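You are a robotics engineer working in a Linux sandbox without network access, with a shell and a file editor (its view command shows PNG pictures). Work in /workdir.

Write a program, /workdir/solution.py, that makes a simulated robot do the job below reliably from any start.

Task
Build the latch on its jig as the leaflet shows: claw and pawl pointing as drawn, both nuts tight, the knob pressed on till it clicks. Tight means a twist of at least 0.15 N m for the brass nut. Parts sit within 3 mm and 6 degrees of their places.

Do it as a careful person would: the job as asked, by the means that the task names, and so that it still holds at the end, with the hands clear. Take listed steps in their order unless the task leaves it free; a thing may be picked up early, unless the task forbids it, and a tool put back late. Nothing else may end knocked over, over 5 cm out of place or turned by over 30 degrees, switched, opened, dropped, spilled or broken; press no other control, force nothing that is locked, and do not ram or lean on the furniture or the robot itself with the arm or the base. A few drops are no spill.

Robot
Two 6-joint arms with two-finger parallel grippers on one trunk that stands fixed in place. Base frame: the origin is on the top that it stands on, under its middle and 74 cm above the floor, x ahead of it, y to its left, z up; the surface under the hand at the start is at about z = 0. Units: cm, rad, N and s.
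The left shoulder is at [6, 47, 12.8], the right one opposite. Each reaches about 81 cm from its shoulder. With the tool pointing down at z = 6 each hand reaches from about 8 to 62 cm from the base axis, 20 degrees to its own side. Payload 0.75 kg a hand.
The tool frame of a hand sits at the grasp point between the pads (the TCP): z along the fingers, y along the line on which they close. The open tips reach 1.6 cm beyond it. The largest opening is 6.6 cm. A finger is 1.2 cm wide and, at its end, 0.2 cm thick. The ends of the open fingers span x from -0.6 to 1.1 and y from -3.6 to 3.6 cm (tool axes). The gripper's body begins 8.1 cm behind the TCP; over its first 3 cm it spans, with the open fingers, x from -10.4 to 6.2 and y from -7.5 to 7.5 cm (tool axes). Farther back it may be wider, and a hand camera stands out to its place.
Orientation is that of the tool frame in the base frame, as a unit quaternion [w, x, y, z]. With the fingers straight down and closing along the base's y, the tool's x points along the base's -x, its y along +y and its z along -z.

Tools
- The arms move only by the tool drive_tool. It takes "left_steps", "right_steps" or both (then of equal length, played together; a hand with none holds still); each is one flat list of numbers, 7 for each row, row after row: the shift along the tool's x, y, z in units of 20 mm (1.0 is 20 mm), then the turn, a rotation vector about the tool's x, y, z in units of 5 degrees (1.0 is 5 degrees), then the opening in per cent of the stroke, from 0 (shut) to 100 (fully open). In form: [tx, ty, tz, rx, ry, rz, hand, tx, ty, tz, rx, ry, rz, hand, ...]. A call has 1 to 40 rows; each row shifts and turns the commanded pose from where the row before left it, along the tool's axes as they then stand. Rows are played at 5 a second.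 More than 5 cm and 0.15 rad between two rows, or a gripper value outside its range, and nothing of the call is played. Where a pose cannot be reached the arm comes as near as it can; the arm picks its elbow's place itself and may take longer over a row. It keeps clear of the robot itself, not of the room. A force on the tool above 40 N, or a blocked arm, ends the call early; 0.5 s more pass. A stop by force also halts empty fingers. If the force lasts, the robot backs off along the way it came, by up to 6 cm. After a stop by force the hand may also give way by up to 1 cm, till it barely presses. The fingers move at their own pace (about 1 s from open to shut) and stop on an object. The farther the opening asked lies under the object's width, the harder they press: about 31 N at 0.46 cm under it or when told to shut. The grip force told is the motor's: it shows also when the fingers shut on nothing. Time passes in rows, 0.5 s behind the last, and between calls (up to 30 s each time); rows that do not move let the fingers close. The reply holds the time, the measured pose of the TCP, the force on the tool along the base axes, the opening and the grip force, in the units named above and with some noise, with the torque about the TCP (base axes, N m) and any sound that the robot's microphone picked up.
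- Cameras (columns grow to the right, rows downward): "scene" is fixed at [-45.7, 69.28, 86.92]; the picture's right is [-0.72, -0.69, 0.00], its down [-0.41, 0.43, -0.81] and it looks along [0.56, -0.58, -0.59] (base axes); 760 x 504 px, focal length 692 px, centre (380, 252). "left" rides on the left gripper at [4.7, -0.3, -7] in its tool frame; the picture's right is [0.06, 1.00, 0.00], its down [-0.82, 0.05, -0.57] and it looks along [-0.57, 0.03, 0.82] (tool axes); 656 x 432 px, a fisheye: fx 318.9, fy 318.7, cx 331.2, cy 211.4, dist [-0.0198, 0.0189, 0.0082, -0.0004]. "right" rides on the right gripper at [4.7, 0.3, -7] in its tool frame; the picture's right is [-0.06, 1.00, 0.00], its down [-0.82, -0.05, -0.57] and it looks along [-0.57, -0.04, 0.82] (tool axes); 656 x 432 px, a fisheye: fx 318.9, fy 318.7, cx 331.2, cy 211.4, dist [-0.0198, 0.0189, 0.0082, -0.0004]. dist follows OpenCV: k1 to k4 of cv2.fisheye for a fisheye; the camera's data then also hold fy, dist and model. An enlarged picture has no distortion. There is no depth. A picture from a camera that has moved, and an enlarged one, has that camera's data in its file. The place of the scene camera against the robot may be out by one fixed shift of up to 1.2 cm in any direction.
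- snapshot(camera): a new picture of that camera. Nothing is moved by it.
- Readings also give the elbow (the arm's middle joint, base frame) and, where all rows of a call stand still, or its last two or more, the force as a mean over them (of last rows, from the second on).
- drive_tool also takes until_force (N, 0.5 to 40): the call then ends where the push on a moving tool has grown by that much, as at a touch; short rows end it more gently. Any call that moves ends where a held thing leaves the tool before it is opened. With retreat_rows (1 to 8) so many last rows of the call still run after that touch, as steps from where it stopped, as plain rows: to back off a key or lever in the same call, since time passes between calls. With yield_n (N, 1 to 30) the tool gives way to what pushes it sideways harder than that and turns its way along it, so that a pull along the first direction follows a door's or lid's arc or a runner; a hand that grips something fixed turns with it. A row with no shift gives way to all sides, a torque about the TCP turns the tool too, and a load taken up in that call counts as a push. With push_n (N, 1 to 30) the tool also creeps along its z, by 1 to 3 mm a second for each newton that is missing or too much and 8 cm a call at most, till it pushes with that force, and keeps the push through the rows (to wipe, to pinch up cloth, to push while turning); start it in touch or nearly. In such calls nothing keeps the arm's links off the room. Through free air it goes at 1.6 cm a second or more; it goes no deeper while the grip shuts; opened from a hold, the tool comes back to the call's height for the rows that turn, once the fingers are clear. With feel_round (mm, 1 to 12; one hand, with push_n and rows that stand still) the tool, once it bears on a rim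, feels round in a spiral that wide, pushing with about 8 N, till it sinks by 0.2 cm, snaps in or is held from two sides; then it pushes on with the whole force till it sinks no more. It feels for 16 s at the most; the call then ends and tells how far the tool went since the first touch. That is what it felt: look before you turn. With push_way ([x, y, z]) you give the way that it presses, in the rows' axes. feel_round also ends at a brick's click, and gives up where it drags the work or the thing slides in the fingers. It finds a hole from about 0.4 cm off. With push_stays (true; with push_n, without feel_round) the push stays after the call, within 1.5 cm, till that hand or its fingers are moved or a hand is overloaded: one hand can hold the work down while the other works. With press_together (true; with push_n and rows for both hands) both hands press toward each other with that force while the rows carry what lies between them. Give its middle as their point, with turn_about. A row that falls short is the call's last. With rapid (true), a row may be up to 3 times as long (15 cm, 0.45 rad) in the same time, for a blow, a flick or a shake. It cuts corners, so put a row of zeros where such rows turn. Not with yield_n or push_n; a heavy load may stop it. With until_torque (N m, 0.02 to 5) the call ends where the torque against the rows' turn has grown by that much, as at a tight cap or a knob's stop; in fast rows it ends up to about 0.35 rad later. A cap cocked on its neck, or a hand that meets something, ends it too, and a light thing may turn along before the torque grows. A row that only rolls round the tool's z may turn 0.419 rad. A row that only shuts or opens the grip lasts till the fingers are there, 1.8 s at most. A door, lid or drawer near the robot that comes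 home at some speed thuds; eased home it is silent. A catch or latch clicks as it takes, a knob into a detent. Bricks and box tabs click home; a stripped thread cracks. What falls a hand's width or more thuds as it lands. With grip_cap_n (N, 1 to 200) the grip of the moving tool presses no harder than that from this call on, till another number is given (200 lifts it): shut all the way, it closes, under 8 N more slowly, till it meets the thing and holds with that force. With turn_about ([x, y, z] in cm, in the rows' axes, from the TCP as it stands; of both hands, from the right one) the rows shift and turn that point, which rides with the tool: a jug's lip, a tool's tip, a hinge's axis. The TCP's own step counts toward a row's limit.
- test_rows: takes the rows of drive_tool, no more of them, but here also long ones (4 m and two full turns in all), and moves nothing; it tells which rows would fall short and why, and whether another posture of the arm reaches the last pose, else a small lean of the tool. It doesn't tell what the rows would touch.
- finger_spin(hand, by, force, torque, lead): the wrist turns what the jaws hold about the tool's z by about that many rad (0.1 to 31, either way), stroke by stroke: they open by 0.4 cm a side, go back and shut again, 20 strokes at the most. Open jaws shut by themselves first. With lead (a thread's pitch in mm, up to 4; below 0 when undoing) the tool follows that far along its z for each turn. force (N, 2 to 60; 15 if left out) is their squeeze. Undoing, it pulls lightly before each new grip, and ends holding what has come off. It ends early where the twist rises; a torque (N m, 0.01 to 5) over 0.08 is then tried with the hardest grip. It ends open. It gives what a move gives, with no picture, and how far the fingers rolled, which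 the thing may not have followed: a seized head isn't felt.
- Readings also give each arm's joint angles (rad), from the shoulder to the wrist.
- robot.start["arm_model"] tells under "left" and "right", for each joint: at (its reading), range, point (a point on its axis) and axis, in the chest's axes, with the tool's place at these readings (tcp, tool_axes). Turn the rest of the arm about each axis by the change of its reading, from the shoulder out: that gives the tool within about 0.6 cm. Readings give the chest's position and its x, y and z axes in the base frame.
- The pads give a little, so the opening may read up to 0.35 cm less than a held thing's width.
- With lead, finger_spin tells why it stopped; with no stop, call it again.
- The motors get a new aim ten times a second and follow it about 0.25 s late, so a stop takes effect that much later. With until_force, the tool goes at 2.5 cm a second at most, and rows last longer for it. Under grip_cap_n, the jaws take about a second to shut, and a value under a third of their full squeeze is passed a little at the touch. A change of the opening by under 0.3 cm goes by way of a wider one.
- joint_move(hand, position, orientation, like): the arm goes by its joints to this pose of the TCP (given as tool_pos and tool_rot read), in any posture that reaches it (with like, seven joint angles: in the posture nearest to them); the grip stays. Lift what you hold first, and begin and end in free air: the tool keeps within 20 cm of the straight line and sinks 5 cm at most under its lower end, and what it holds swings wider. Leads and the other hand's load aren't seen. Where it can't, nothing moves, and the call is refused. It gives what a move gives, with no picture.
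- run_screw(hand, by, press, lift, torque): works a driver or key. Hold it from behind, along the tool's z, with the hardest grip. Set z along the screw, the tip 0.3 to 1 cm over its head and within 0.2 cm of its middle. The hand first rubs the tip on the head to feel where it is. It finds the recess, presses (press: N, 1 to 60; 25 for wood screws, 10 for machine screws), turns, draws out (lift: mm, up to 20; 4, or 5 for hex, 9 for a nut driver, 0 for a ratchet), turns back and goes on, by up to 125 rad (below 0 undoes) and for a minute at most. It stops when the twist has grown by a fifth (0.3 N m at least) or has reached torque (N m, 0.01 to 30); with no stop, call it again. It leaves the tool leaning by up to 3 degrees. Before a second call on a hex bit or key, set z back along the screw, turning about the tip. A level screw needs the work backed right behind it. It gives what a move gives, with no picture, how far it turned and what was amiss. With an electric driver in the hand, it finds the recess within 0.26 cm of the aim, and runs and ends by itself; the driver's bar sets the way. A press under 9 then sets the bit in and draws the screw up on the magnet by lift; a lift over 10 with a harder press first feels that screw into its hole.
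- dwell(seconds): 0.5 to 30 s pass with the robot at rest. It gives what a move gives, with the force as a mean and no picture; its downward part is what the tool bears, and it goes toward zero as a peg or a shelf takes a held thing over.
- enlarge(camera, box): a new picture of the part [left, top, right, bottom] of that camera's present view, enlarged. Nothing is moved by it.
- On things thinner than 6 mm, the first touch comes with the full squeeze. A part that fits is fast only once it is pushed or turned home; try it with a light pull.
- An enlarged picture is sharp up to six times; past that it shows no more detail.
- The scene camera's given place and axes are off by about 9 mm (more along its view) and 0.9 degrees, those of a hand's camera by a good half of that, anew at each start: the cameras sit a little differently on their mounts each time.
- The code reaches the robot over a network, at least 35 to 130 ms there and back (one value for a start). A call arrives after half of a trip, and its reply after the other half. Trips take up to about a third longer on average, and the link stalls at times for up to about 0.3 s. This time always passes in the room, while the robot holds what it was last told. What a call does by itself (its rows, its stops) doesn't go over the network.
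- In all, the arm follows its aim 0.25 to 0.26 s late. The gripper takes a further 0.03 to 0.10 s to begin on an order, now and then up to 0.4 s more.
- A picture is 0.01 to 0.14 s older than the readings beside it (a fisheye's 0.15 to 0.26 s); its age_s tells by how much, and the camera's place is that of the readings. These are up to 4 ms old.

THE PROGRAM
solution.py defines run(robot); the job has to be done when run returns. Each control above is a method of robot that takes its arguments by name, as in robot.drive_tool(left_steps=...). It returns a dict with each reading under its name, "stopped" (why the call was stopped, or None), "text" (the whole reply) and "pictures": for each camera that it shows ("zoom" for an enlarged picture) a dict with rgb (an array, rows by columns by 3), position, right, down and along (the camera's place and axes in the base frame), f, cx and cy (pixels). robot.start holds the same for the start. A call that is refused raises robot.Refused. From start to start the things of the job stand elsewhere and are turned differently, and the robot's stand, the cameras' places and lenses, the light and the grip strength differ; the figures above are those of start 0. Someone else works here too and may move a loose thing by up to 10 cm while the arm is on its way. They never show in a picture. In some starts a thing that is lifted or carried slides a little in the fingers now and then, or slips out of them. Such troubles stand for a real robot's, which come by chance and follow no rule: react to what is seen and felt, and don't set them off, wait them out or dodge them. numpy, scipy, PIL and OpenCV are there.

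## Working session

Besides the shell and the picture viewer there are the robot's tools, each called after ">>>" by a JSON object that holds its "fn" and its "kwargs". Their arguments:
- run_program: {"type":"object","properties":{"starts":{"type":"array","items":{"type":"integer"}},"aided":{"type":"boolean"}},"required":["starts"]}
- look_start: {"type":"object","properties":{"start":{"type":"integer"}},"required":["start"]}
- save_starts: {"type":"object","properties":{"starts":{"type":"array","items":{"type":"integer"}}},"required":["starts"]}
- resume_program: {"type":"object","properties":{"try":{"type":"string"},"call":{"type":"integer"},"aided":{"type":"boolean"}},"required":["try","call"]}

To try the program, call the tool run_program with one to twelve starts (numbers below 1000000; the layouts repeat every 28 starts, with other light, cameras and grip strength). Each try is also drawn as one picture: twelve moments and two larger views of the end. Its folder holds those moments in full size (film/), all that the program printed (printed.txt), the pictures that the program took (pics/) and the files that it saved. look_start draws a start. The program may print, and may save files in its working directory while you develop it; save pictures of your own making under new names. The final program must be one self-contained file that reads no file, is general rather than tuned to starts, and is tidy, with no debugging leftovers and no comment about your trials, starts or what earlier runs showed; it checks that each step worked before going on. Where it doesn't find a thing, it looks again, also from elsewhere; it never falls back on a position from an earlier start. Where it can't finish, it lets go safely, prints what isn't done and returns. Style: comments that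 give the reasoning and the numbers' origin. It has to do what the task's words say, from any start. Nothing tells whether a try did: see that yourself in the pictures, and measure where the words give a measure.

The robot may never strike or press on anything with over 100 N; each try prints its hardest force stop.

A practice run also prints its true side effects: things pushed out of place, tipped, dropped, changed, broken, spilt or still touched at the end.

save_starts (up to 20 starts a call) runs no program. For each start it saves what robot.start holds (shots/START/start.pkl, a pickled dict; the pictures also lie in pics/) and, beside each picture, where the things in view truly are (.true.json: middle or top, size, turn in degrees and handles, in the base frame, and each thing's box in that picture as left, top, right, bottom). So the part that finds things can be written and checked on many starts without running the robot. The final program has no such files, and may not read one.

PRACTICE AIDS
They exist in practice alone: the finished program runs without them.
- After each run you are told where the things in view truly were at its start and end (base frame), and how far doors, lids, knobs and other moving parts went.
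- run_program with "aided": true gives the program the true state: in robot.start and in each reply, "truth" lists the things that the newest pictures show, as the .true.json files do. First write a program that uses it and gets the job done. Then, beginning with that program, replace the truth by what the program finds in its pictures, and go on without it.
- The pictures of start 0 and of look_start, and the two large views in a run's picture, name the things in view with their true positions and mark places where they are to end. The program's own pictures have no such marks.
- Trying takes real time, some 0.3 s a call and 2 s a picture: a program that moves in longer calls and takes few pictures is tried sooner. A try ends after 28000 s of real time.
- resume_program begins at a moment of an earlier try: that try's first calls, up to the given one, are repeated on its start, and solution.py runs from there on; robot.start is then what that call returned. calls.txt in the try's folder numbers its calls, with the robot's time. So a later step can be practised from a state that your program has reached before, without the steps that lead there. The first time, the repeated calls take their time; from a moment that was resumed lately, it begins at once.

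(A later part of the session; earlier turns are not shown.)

```bash
cd /workdir && python3 - <<'E'
import glob,cv2,numpy as np
for name,n,out in (('056_start336',30,'view/f336.png'),('055_start325',30,'view/f325.png')):
    fs=sorted(glob.glob('runs/%s/pics/*_zoom.png'%name),key=lambda f:int(f.split('/')[-1].split('_')[0]))
    fs=fs[-48:][::1] if '336' in name else fs[-48:]
    ims=[]
    for f in fs:
        im=cv2.resize(cv2.imread(f),(240,180)); cv2.putText(im,f.split('/')[-1].split('_')[0],(3,14),0,.5,(0,0,255),1); ims.append(im)
    while len(ims)%8: ims.append(ims[0]*0)
    cv2.imwrite(out,np.vstack([np.hstack(ims[i:i+8]) for i in range(0,len(ims),8)]))
E
sed -n 1243,1720p solution.py
```

```text
# Finding the things: patches of the right colour say where to try a shape, its edges say whether it is there.
# ----------------------------------------------------------------------------------------------
class Kind(NamedTuple):
    colour: str
    count: int
    period: float = 360.0  # the turn after which it looks the same; 0 if it is round
    topples: tuple = ()    # a fall may leave it turned over by these angles
    propped: bool = False  # at first it may lie on its rest, or lean on it


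KINDS = {  # each before those that it may lie on
    'jig': Kind('grey', 1), 'bracket': Kind('grey', 1, propped=True), 'strap': Kind('blue', 1, 180, propped=True),
    'bracket rest': Kind('grey', 1, 180), 'pawl': Kind('grey', 1, 360, (180,)), 'claw': Kind('brass', 1, 360, (180,)),
    'bolt': Kind('grey', 2, 60, (90,)), 'nut': Kind('brass', 2, 0, (90,)), 'knob': Kind('red', 1, 0, (90, 180)),
}
TABLE = (20, 640, -620, 520)  # x from, to, y from, to: all of it that the arms can reach
BEHIND_LEAFLET = 200.0  # the leaflet's stand takes up this much of the table, from its foot to the wall


def lying_doubt(thing, mm, degrees):
    """How well a loose thing is known: its place and turn by so much, its height and lean by how it lies."""
    height, lean = (5.0, 6.0) if thing.propped else (0.4, 1.5) if thing.toppled() else (0.1, 0.15)
    return (mm, mm, height), (lean, lean, degrees if KINDS[thing.kind].period or thing.toppled() else 0.1)


def ways_to_lie(kind):
    return [np.eye(4)] + [SHAPES[kind].resting(turn('x', angle)) for angle in KINDS[kind].topples]


def spun(thing, centre, step):
    """The thing's pose moved to that middle and turned about the vertical in such steps, as far as that shows."""
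    period = 360 if thing.toppled() else KINDS[thing.kind].period
    return [shift(*centre) @ turn('z', angle) @ shift(*-thing.middle()) @ thing.T
            for angle in np.arange(0, period or 1, step)]


def stands_out(kind, thing):
    """Whether a part of this kind would show as a patch of its own if it lay on the thing."""
    if 'rest' in thing.kind:
        return kind == 'bracket' or KINDS[kind].colour != 'grey'
    return thing.kind in KINDS and KINDS[thing.kind].colour != KINDS[kind].colour


def patches(mask):
    """The pixels of each patch in a mask that is more than a speck."""
    opened = cv2.morphologyEx(mask.astype(np.uint8), cv2.MORPH_OPEN, None)
    _, labels, stats, _ = cv2.connectedComponentsWithStats(opened)
    return [np.argwhere(labels == label)[:, ::-1] for label in np.flatnonzero(stats[1:, cv2.CC_STAT_AREA] > 80) + 1]


def fills(view, body, colour, blind):
    """Whether the body's visible outline holds its colour, with little more of that round it."""
    scale = view.scale(apply(body.T, body.shape.middle()))
    outline, mask = view.silhouette(body), view.colours()[colour][~blind]
    inside, round_it = outline[~blind], (grown(outline, 4 * scale) & ~grown(outline, 1.5 * scale))[~blind]
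    return (inside.sum() > 0.3 * outline.sum() and mask[inside].mean() > 0.5
            and mask[round_it].sum() < 0.3 * round_it.sum())


class Finder(Room):
    def __init__(self, robot):
        super().__init__(robot)
        self.jig = None
        self.upset = set()  # the kinds of which a part has gone astray, and so may lie anyhow

    def known(self, kind):
        return [thing for thing in self.things if thing.kind == kind]

    def missing(self, kinds):
        return [kind for kind in kinds if len(self.known(kind)) < KINDS[kind].count]

    def add(self, kind, T, mm, degrees):
        thing = Thing(kind)
        self.filter.put(thing, None, T, mm, degrees)
        self.things.append(thing)
        return thing

    def blind(self, arm, view, bodies):
        """The pixels that show these bodies, the robot, or nothing of the table."""
        mask = np.zeros(view.size[::-1], np.uint8)
        other = self.other(arm)
        for ball in np.vstack([MAST, arm.foot(), other.foot(), other.balls(other.q, STROKE)[0]]):
            point = apply(inv(view.T), ball[:3])
            if point[2] > 1.5 * ball[3] and view.inside(view.pixels(point), -600):
                cv2.circle(mask, view.pixels(point).astype(int).tolist(), int(view.f * ball[3] / point[2]), 1, -1)
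        x, y, _ = view.on_level(np.indices(view.size).T).transpose(2, 0, 1)
        mask = (mask > 0) | (x < TABLE[0] - 40) | (x > TABLE[1] + 40) | (y < TABLE[2] - 40) | (y > TABLE[3] + 40)
        for foot in self.arms:
            mask |= np.hypot(x - foot.shoulder[0], y - foot.shoulder[1]) < 115
        for body in bodies:
            mask |= grown(view.silhouette(body), 20 if body.shape is SHAPES['leaflet'] else 5)
        return mask

    def try_patch(self, arm, view, thing, pixels, blind):
        """Fit the thing, at its height and as it leans, to a patch; returns its trace if that is convincing."""
        shape, others = thing.shape, self.in_front(arm)
        centre = view.on_level(pixels.mean(0), thing.middle()[2])
        guesses = spun(thing, centre, np.clip(400 / shape.radius(), 5, 15))
        if not 0.3 < len(pixels) / max(view.silhouette(Body(shape, guesses[0])).sum(), 1) < 3.5:
            return None
        doubt = spread(guesses[0], shape.middle(), (10, 10, 0.01), 1)
        traces = []
        for _, T in likeliest(view, shape, guesses, doubt, 0.7 * shape.radius() * view.scale(centre), others)[:4]:
            # The camera's own place may be out, so even what lies flat gets some freedom.
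            mm, degrees = np.hypot(lying_doubt(thing, 3, 4), [[self.unsure(arm)], [self.unsure(arm) / 5]])
            traces.append(fit(view, Body(shape, T), T, spread(T, shape.middle(), mm, degrees), others, 9))
        best = max(traces, key=Trace.support)
        # The less of it there is to see, the better that has to fit.
        convincing = best.shown > 0.45 and best.support() > 0.55 + 0.45 * (1 - best.shown)
        return best if convincing and fills(view, best.body, KINDS[thing.kind].colour, blind) else None

    def identify(self, arm, view, kind, pixels, blind, under):
        """Try a patch for each way that a thing of this kind may lie, on the table or on what is under it."""
        thing, fits = Thing(kind), []
        thing.propped = KINDS[kind].propped or bool(under)
        lies = ways_to_lie(kind) if kind in self.upset else [np.eye(4)]
        top = max((apply(other.T, other.dots)[:, 2].max() for other in under), default=0)
        for lie, level in itertools.product(lies, np.arange(REST_HEIGHT / 2 * KINDS[kind].propped, top + 7, 12)):
            thing.local = raised(lie, level)
            trace = self.try_patch(arm, view, thing, pixels, blind)
            if trace:
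                fits.append((trace.support(), trace.body.T))
        if not fits:
            return None
        thing.local = max(fits, key=lambda pair: pair[0])[1]
        if not thing.propped:  # lay it flat, and move it along the camera's ray to the table
            pixel = view.project(thing.middle())
            thing.local = thing.shape.resting(thing.local)
            thing.local = shift(*view.on_level(pixel, thing.middle()[2]) - thing.middle()) @ thing.local
        unsure = self.unsure(arm)
        self.filter.put(thing, None, thing.local, *lying_doubt(thing, 3 + 2 * unsure, 3 + unsure / 4))
        if under:
            self.filter.loosen(thing, top / 4, 0)
        return thing if self.see(arm, view, thing) else None

    def unsure(self, arm):
        """How far (mm) this arm's picture of the table may be out."""
        J = (adjoint(inv(pose(arm.T[:3, 3] * (1, 1, 0)))) @ self.filter.slopes(arm))[:3]
        return math.sqrt(np.trace(J @ self.filter.P @ J.T) / 3)

    def recognise(self, arm, view, kinds):
        """Add the things of these kinds that the picture shows and that are not known yet; returns them."""
        found = []
        for kind in self.missing(kinds):
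            bearers = {thing: grown(view.silhouette(thing), 8) for thing in self.things
                       if kind in self.upset and stands_out(kind, thing)}
            blind = self.blind(arm, view, [body for body in self.in_front(arm) if body not in bearers])
            for pixels in patches(view.colours()[KINDS[kind].colour] & ~blind):
                under = [thing for thing, mask in bearers.items() if mask[pixels[:, 1], pixels[:, 0]].any()]
                thing = self.missing([kind]) and self.identify(arm, view, kind, pixels, blind, under)
                if thing:
                    found.append(thing)
                    self.things.append(thing)
                    if kind == 'strap' and not self.known('strap rest'):  # all but hidden under it
                        self.add('strap rest', shift(*thing.T[:2, 3], 0) @ turn('z', yaw_of(thing.T)), 1, 1)
        return found

    def survey(self, kinds, near, afresh=False):
        """Look over the table, outwards from that point, till these kinds are all there."""
        x0, x1, y0, y1 = TABLE
        cells = np.insert(np.mgrid[x0 + 30:x1 - 50:40, y0 + 50:y1 - 100:40].reshape(2, -1).T, 2, 0.0, axis=1)
        for x, y, radius in [(0, 0, 70)] + [(*arm.shoulder[:2], 120) for arm in self.arms]:
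            cells = cells[np.hypot(cells[:, 0] - x, cells[:, 1] - y) > radius]
        for leaflet in self.known('leaflet'):
            x, y, _ = apply(inv(leaflet.T), cells).T
            cells = cells[(np.abs(x) > 220) | (y < -15)]
        while len(cells) and self.missing(kinds):
            distances = cdist(cells, cells)
            best = ((distances < 150).sum(1) - np.linalg.norm(cells - near, axis=1) / 15).argmax()
            unseen = distances[best] > 70
            for arm in self.nearest(cells[best]):
                if self.face(arm, cells[best], *((330, (35, 25, 45)) if afresh else (400, (10, 20, 30)))):
                    view = self.picture(arm, cells[best], 200)
                    for jig in self.known('jig'):
                        self.see(arm, view, jig)
                    found = self.recognise(arm, view, KINDS if self.known('leaflet') else kinds)
                    # A place counts as seen if a part there would not be cut by the fingers or the picture's rim.
                    margin = 35 * view.scale(cells[best])
                    covered = grown(view.silhouette(Body(fingers_shape(arm.opening), arm.T)), margin)
                    pixels = view.project(cells)
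                    x, y = np.clip(pixels, 0, view.size - 1).astype(int).T
                    unseen &= ~view.inside(pixels, margin) | covered[y, x]
                    for thing in found:  # with so many ways to lie, a second and closer look has to agree
                        if thing.kind in self.upset and not self.look_again(thing, lying_doubt(thing, 4, 8)):
                            self.things.remove(thing)
                    break
            cells = cells[unseen]

    def by_edges(self, arm, view, kind):
        """The trace of the best fit of a part anywhere on the jig, going by edges alone; None if none is good."""
        thing, others, guesses = Thing(kind), self.in_front(arm), []
        shape, middle, reach = thing.shape, thing.shape.middle(), 30 * view.scale(self.jig.middle())
        for lie, x, y in itertools.product(ways_to_lie(kind), (-50, 0, 50), (-25, 25)):
            thing.local = raised(lie, JIG_TOP + SHEET)
            for T in spun(thing, apply(self.jig.T, (x, y, thing.middle()[2])), 12):
                guesses += likeliest(view, shape, [T], spread(T, middle, (30, 30, 0.01), 1), reach, others)

        def new(T):
            return all(np.linalg.norm(apply(T, middle) - twin.middle()) > 15 for twin in self.known(kind))

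        best = [T for _, T in sorted(guesses, key=lambda pair: -pair[0]) if new(T)][:10]
        traces = [locate(view, shape, T, spread(T, middle, (3, 3, 10), (12, 12, 6)), others) for T in best]
        # The jig's label and pockets give chance fits of up to 0.7.
        good = [trace for trace in traces if trace.support() > 0.72 and trace.shown > 0.6 and new(trace.body.T)]
        return max(good, key=Trace.support, default=None)

    def search_jig(self, kind):
        """Steel makes no patch of its own on the jig, so a bolt or the pawl has to be looked for there apart."""
        middle = self.jig.middle()
        for arm in self.nearest(middle):
            if self.missing([kind]) and self.face(arm, middle, 240, (10, 20, 30)):
                view = self.picture(arm, middle, 110)
                self.see(arm, view, self.jig)
                trace = self.by_edges(arm, view, kind)
                if trace:
                    thing = self.add(kind, trace.body.T, 8, 8)
                    thing.propped = True
                    if not (self.see(arm, view, thing) and self.look_again(thing, lying_doubt(thing, 4, 8))):
                        self.things.remove(thing)

    def learn_arm(self, arm, jig):
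        """Pictures of the jig from three sides tell this arm's errors apart."""
        x, y, _ = jig.middle() - arm.shoulder
        facing, seen = math.degrees(math.atan2(y, x)), 0
        for distance, side in ((320, 0), (230, -45), (230, 45), (260, 0), (260, -25), (260, 25)):
            if self.face(arm, jig.middle(), distance, (30, 40, 20), facing + side + np.array([-15, 0, 15])):
                seen += self.see(arm, self.picture(arm, jig.middle(), 100), jig, least=0.65)
            if seen == 3:
                return
        if seen < 2:
            raise Trouble(f'the {arm.side} hand cannot make out the jig')

    def find_leaflet(self, leaflet):
        """The leaflet is fitted on its own, as it is only an obstacle. Its columns look alike, hence the guesses."""
        guesses = [leaflet.T @ shift(x, 0, 0) for x in range(-120, 121, 60)]
        doubt = spread(leaflet.T, (0, 0, 0), (20, 25, 2), (0.7, 0.7, 3))
        for (distance, least), arm in itertools.product(((400, 0.86), (450, 0.75)), self.nearest(leaflet.middle())):
            if self.face(arm, leaflet.middle(), distance, (55, 45, 65), range(-50, 51, 10)):
                view, fingers = self.picture(arm, leaflet.middle(), 300), self.in_front(arm)[-1:]
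                best = max((locate(view, leaflet.shape, T, doubt, fingers) for T in guesses), key=Trace.support)
                if best.support() > least:
                    leaflet.local = best.body.T
                    return
        raise Trouble('the leaflet is not to be found')

    def get_bearings(self):
        for arm in self.arms[::-1]:
            self.park(arm)
            if not self.see_fingers(arm):
                self.travel(arm, arm.tucked(0.4))
                self.see_fingers(arm)
        for afresh in (False, True):
            self.survey(['jig'], near=(330, 0, 0), afresh=afresh)
        if not self.known('jig'):
            raise Trouble('the jig is not to be found')
        self.jig = self.known('jig')[0]
        if not self.known('leaflet'):
            # Till the leaflet has been seen, the hands keep out of the room behind the jig.
            self.add('leaflet', self.jig.T @ shift(0, 125, 0), 1, 1)
        (leaflet,) = self.known('leaflet')
        self.wall = leaflet.T[0, 3] + BEHIND_LEAFLET
        for arm in self.arms:
            self.learn_arm(arm, self.jig)
        self.find_leaflet(leaflet)
        self.wall = leaflet.T[0, 3] + BEHIND_LEAFLET
        self.find_parts(self.jig.middle())

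    def find_parts(self, near):
        for afresh in (False, True):
            self.survey([kind for kind in KINDS if kind != 'bracket rest'], near, afresh)
            for kind in self.missing(self.upset & {'bolt', 'pawl'}):
                self.search_jig(kind)

    def look_again(self, thing, stray):
        """Look for a thing near its place from other sides; says whether it is there."""
        middle = thing.middle()
        for arm, slants in itertools.product(self.nearest(middle), ((10, 20), (35, 45, 25))):
            if self.face(arm, middle, 200, slants):
                view = self.picture(arm, middle, 90)
                self.see(arm, view, self.jig)
                if self.see(arm, view, thing, least=0.65, stray=stray):
                    self.lay_flat(thing)
                    return True
        return False

    def lay_flat(self, thing):
        """A part that is seen within 3.5 mm of flat on the table lies so: nothing that could prop it is that thin."""
        flat = thing.shape.resting(thing.T)
        if thing.propped and not thing.holder and np.abs(apart(thing.T, flat, thing.dots)[:, 2]).max() < 3.5:
            thing.propped = False
            self.filter.put(thing, None, flat, *lying_doubt(thing, 2, 2))


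# ----------------------------------------------------------------------------------------------
# Choosing a hand and a grip that suit both where a part lies and where it goes.
# ----------------------------------------------------------------------------------------------
STANDOFF = 45.0  # the hand comes in and leaves along its own axis over this distance
SPARE = 12.0     # the fingers open this much wider than the part


class Grip(NamedTuple):
    T: np.ndarray  # the tool's pose in the part's frame
    width: float
    cost: float


class Plan(NamedTuple):
    cost: float
    arm: Arm
    grip: Grip
    goal: np.ndarray


def pinches(face, low, width, angles, pitches=(0, 10, 20, 30, 40, -10, -20, -30), cost=0):
    """Grips from above a frame of the part, with the fingertips down at that height in it.

    At angle 0 they close along the frame's y. A negative pitch brings the camera down towards the work.
    """
    grips = []
    for angle, pitch in itertools.product(angles, pitches):
        G = turn('z', angle) @ turn('y', pitch) @ DOWN
        x, y, _ = apply(G, (3.8, 0, TIP - 3))  # the middle of the pads' ends
        lowest = apply(G, [(-1.2, 0, TIP), (8.8, 0, TIP)])[:, 2].min()
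        lean = pitch / (30 if pitch > 0 else 20)
        grips.append(Grip(face @ shift(-x, -y, low - lowest) @ G, width, cost + lean ** 2))
    return grips


def coaxial(low, width):
    """Grips whose axis is that of a round part, to turn it or to press it."""
    return [Grip(shift(0, 0, low + TIP) @ turn('z', angle) @ DOWN, width, 0.0) for angle in range(0, 360, 15)]


ON_FLANGE = FLANGE @ turn('x', -90) @ shift(-2.5, -1.2, 0)
GRIPS = {  # bracket and strap are taken less deep only where the table is in the way
    'bolt': pinches(np.eye(4), HEAD + 3.5, 10.8, range(0, 360, 15)),
    'bracket': pinches(ON_FLANGE, 5.5, 2.4, (0, 180)) + pinches(ON_FLANGE, 9.5, 2.4, (0, 180), cost=2),
    'pawl': pinches(shift(-9, 15, 0), 1.2, 20.5, (-54, 126)),
    'claw': pinches(shift(0.5, -22, 0), 1.2, 33.8, (-95.4, 84.6)),
    'strap': pinches(np.eye(4), -2.0, 19.0, (0, 180)) + pinches(np.eye(4), 0.5, 19.0, (0, 180), cost=2),
    'nut': pinches(np.eye(4), 3.0, 20.5, range(0, 360, 15)),
    'knob': pinches(np.eye(4), 14.0, 18.0, range(0, 360, 15)),
}
FITTING_GRIPS = GRIPS | {'nut': coaxial(2.5, 20.5)}
# These would not fit in on the jig, but they may free a part that lies awkwardly.
GRIPS['bracket'] = GRIPS['bracket'] + pinches(HOOK @ turn('x', -90) @ shift(5, -1.15, 0), 5, 2.3, (0, 180), cost=6)
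GRIPS['pawl'] = GRIPS['pawl'] + pinches(shift(15, 1, 0), 1.2, 18.0, (0, 180))
GRIPS['claw'] = GRIPS['claw'] + pinches(shift(2, -3.6, 0), 1.2, 23.7, (0, 180))
# How high over its place a part is before it can be moved sideways, and the fingers once they have left it.
RISE = {'bolt': 35.0, 'bracket': 39.0, 'pawl': 36.0, 'claw': 36.0, 'strap': 28.0, 'nut': 22.0, 'knob': 22.0}
# Where a toppled part can be pinched: a point of it, the angle (any, if it is round) and the width.
CROSSWISE = {
    'bolt': [((0, 0, 16), None, 10.8), ((0, 0, 4), None, 21.9)],
    'nut': [((0, 0, 8), None, 20.5)], 'knob': [((0, 0, 19.5), None, 18.2)],
    'pawl': [((15, 1, 4.2), 0, 18.0), ((-9, 15, 4.2), -54, 20.5)],
    'claw': [((0.5, -22, 4.2), 84.6, 33.8), ((2, -3.6, 4.2), 0, 23.7)],
}
STEEP = (40, -50)  # the hand can lean this far, either way, with its fingertips at the table
# A toppled part may be let go leaning so far, well short of its balance: it then falls the right way up.
# A knob that stands on its cap is first laid on its side.
LEANS = {'bolt': (11, 20), 'nut': (0, 10, 20), 'knob': (4, 12, 100), 'pawl': (60, 65, 70), 'claw': (65, 70, 75)}


def twins(kind, step=15):
    """The turns about its own axis that leave a part as it was."""
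    return np.arange(0, 360, KINDS[kind].period or step)


def lying_at(thing, T, spot, angles=range(0, 360, 45)):
    """Poses of the thing, leaning as at T and turned by these angles, on the table at that spot."""
    centred = shift(*-apply(T, thing.shape.middle()) * (1, 1, 0)) @ thing.shape.grounded(T)
    return [shift(*spot) @ turn('z', angle) @ centred for angle in angles]


def crosswise_grips(thing, pinch, pitches):
    """Grips from above for a toppled part, as deep as what it lies on allows."""
    point, angle, width = pinch
    if angle is None:
        angle = math.degrees(math.atan2(thing.T[2, 1], thing.T[2, 0]))
    frame = shift(*point) @ turn('z', angle)
    x, y, z, height = (thing.shape.grounded(thing.T) @ frame)[2]
    low = max(-5.5, 1.2 + abs(y) * (width + SPARE) / 2 - height)
    grips = pinches(frame @ turn('y', math.degrees(math.atan2(x, z))), low, width, (0, 180), pitches)
    return [grip for grip in grips  # those for which no wider piece of the part is in the way
            if finger_gap(np.insert(apply(inv(grip.T), thing.dots), 3, 0, axis=1), width + 3, width + SPARE) > 0]


class Planner(Finder):
    def effort(self, arm, T, grip, obstacles, rise, least=0.0):
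        """How awkward it is to hold a part that is at T, to lift it and to leave it; inf if that cannot be."""
        tool, postures = T @ grip.T, []
        tips = [(x, y * (grip.width + SPARE) / 2, TIP) for x in (-1.2, 8.8) for y in (-1, 1)]
        if apply(tool, tips)[:, 2].min() < least - 1:
            return math.inf
        # The fingertips end just over what the part lies on, whose height is known to 2 mm: that is no obstacle.
        for P in (raised(tool, rise), tool @ shift(0, 0, -rise), raised(tool, 2)):
            postures.append(arm.joints_for(P, slack=-least / 30))
            if postures[-1] is None:
                return math.inf
        obstacles = obstacles[np.linalg.norm(obstacles[:, :3] - tool[:3, 3], axis=1) < 350]
        gap = min(self.gap(arm, q, obstacles, grip.width, grip.width + SPARE) for q in postures)
        if gap < least or np.abs(np.diff(postures, axis=0)).max() > 1:
            return math.inf
        to_limits = np.minimum(postures - LOWEST, HIGHEST - postures).min(0)
        stretch = np.interp(postures[-1][2], (0.5, 0.8, 1.2), (2.0, 0.4, 0))  # a stretched arm sags and sticks more
        setbacks = sum(2 * math.exp(-(np.linalg.norm(postures[-1] - q) / 0.4) ** 2) for q in arm.setbacks)
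        return 3 / (gap - least + 1) + 8 * (np.maximum(0.3 - to_limits, 0) ** 2).sum() + stretch + setbacks

    def plan(self, thing, T, goals, grips, arms=None):
        """The best way to take the thing from T to one of the goals, which are (cost, pose) pairs, or None."""
        best = Plan(math.inf, None, None, None)
        for arm in arms or self.arms:
            obstacles = self.obstacles(arm, ignore=[thing], parked=True)
            for grip in sorted(grips, key=lambda grip: grip.cost):
                if grip.cost >= best.cost:
                    break
                pick = grip.cost + self.effort(arm, T, grip, obstacles, STANDOFF, self.clearance)
                for cost, goal in goals:
                    if pick + cost < best.cost:
                        cost += pick + self.effort(arm, goal, grip, obstacles, RISE[thing.kind], self.clearance)
                        tools = [P @ grip.T @ shift(0, 0, -back) for P in (T, goal) for back in (0, STANDOFF)]
                        if cost < best.cost and all(self.permitted(arm, tool) for tool in tools):
                            best = Plan(cost, arm, grip, goal)
        return best if best.arm else None

    def free_spots(self, thing):
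        """Places for the thing's middle with room for the fingers round it, the handiest for both arms first."""
        spots = np.insert(np.mgrid[130:460:25, -300:301:25].reshape(2, -1).T, 2, 0.0, axis=1)
        balls = np.vstack([self.obstacles(arm, ignore=[thing], parked=True) for arm in self.arms])
        balls = balls[balls[:, 2] - balls[:, 3] < 60]
        room = (cdist(spots[:, :2], balls[:, :2]) - balls[:, 3]).min(1) - thing.shape.radius()
        for jig in self.known('jig'):
            room[np.linalg.norm(spots - jig.T[:3, 3], axis=1) < 90] = 0
        reach = cdist(spots, [arm.shoulder for arm in self.arms]).max(1)
        order = np.argsort(reach - 4 * np.minimum(room, 45))
        return spots[order][room[order] > 15]

    def plan_to_table(self, thing, stops, grips):
        """The best move to one of the three handiest places that will do; stops(place) gives its goals."""
        plans = (self.plan(thing, thing.T, stops(spot), grips) for spot in self.free_spots(thing)[:90:3])
        return min(itertools.islice(filter(None, plans), 3), key=lambda plan: plan.cost, default=None)

    def plan_relay(self, thing, goals):
        """A first move to a free place on the table, from where the thing can be taken to one of the goals."""
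        def stops(spot):
            poses = lying_at(thing, np.eye(4), spot, np.arange(0, KINDS[thing.kind].period or 1, 45))
            onward = [(self.plan(thing, T, goals, FITTING_GRIPS[thing.kind]), T) for T in poses]
            return [(plan.cost, T @ turn('z', angle)) for plan, T in onward if plan for angle in twins(thing.kind, 60)]

        return self.plan_to_table(thing, stops, GRIPS[thing.kind])

    def plan_righting(self, thing):
        """A move that turns a toppled part up: the hand takes it leaning one way and leaves it leaning the other.

        If it does not lie suitably for that, a move that lays it so.
        """
        def upright(grips, spot):
            leaning = [(lean, untwist(np.r_[0, 0, 0, way * math.radians(lean) * grips[0].T[:3, 1]]))
                       for lean in LEANS[thing.kind] if lean < tilt_of(thing.T) - 10 for way in (1, -1)]
            return [(lean / 10, goal) for lean, T in leaning for goal in lying_at(thing, T, spot, range(0, 360, 30))]

        def suitable(spot):
            poses = lying_at(thing, thing.shape.resting(thing.T), spot, range(0, 360, 30))
            onward = [(self.plan(thing, T, upright(steep[0], spot), steep[0]), T) for T in poses]
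            return [(plan.cost, T) for plan, T in onward if plan]

        steep = list(filter(None, (crosswise_grips(thing, pinch, STEEP) for pinch in CROSSWISE[thing.kind])))
        for grips in steep:
            plan = self.plan_to_table(thing, functools.partial(upright, grips), grips)
            if plan:
                return plan
        grips = [grip for pinch in CROSSWISE[thing.kind] for grip in crosswise_grips(thing, pinch, range(-40, 41, 10))]
        return self.plan_to_table(thing, suitable, grips) if steep else None


# ----------------------------------------------------------------------------------------------
# Taking parts up and setting them down.
# ----------------------------------------------------------------------------------------------
```

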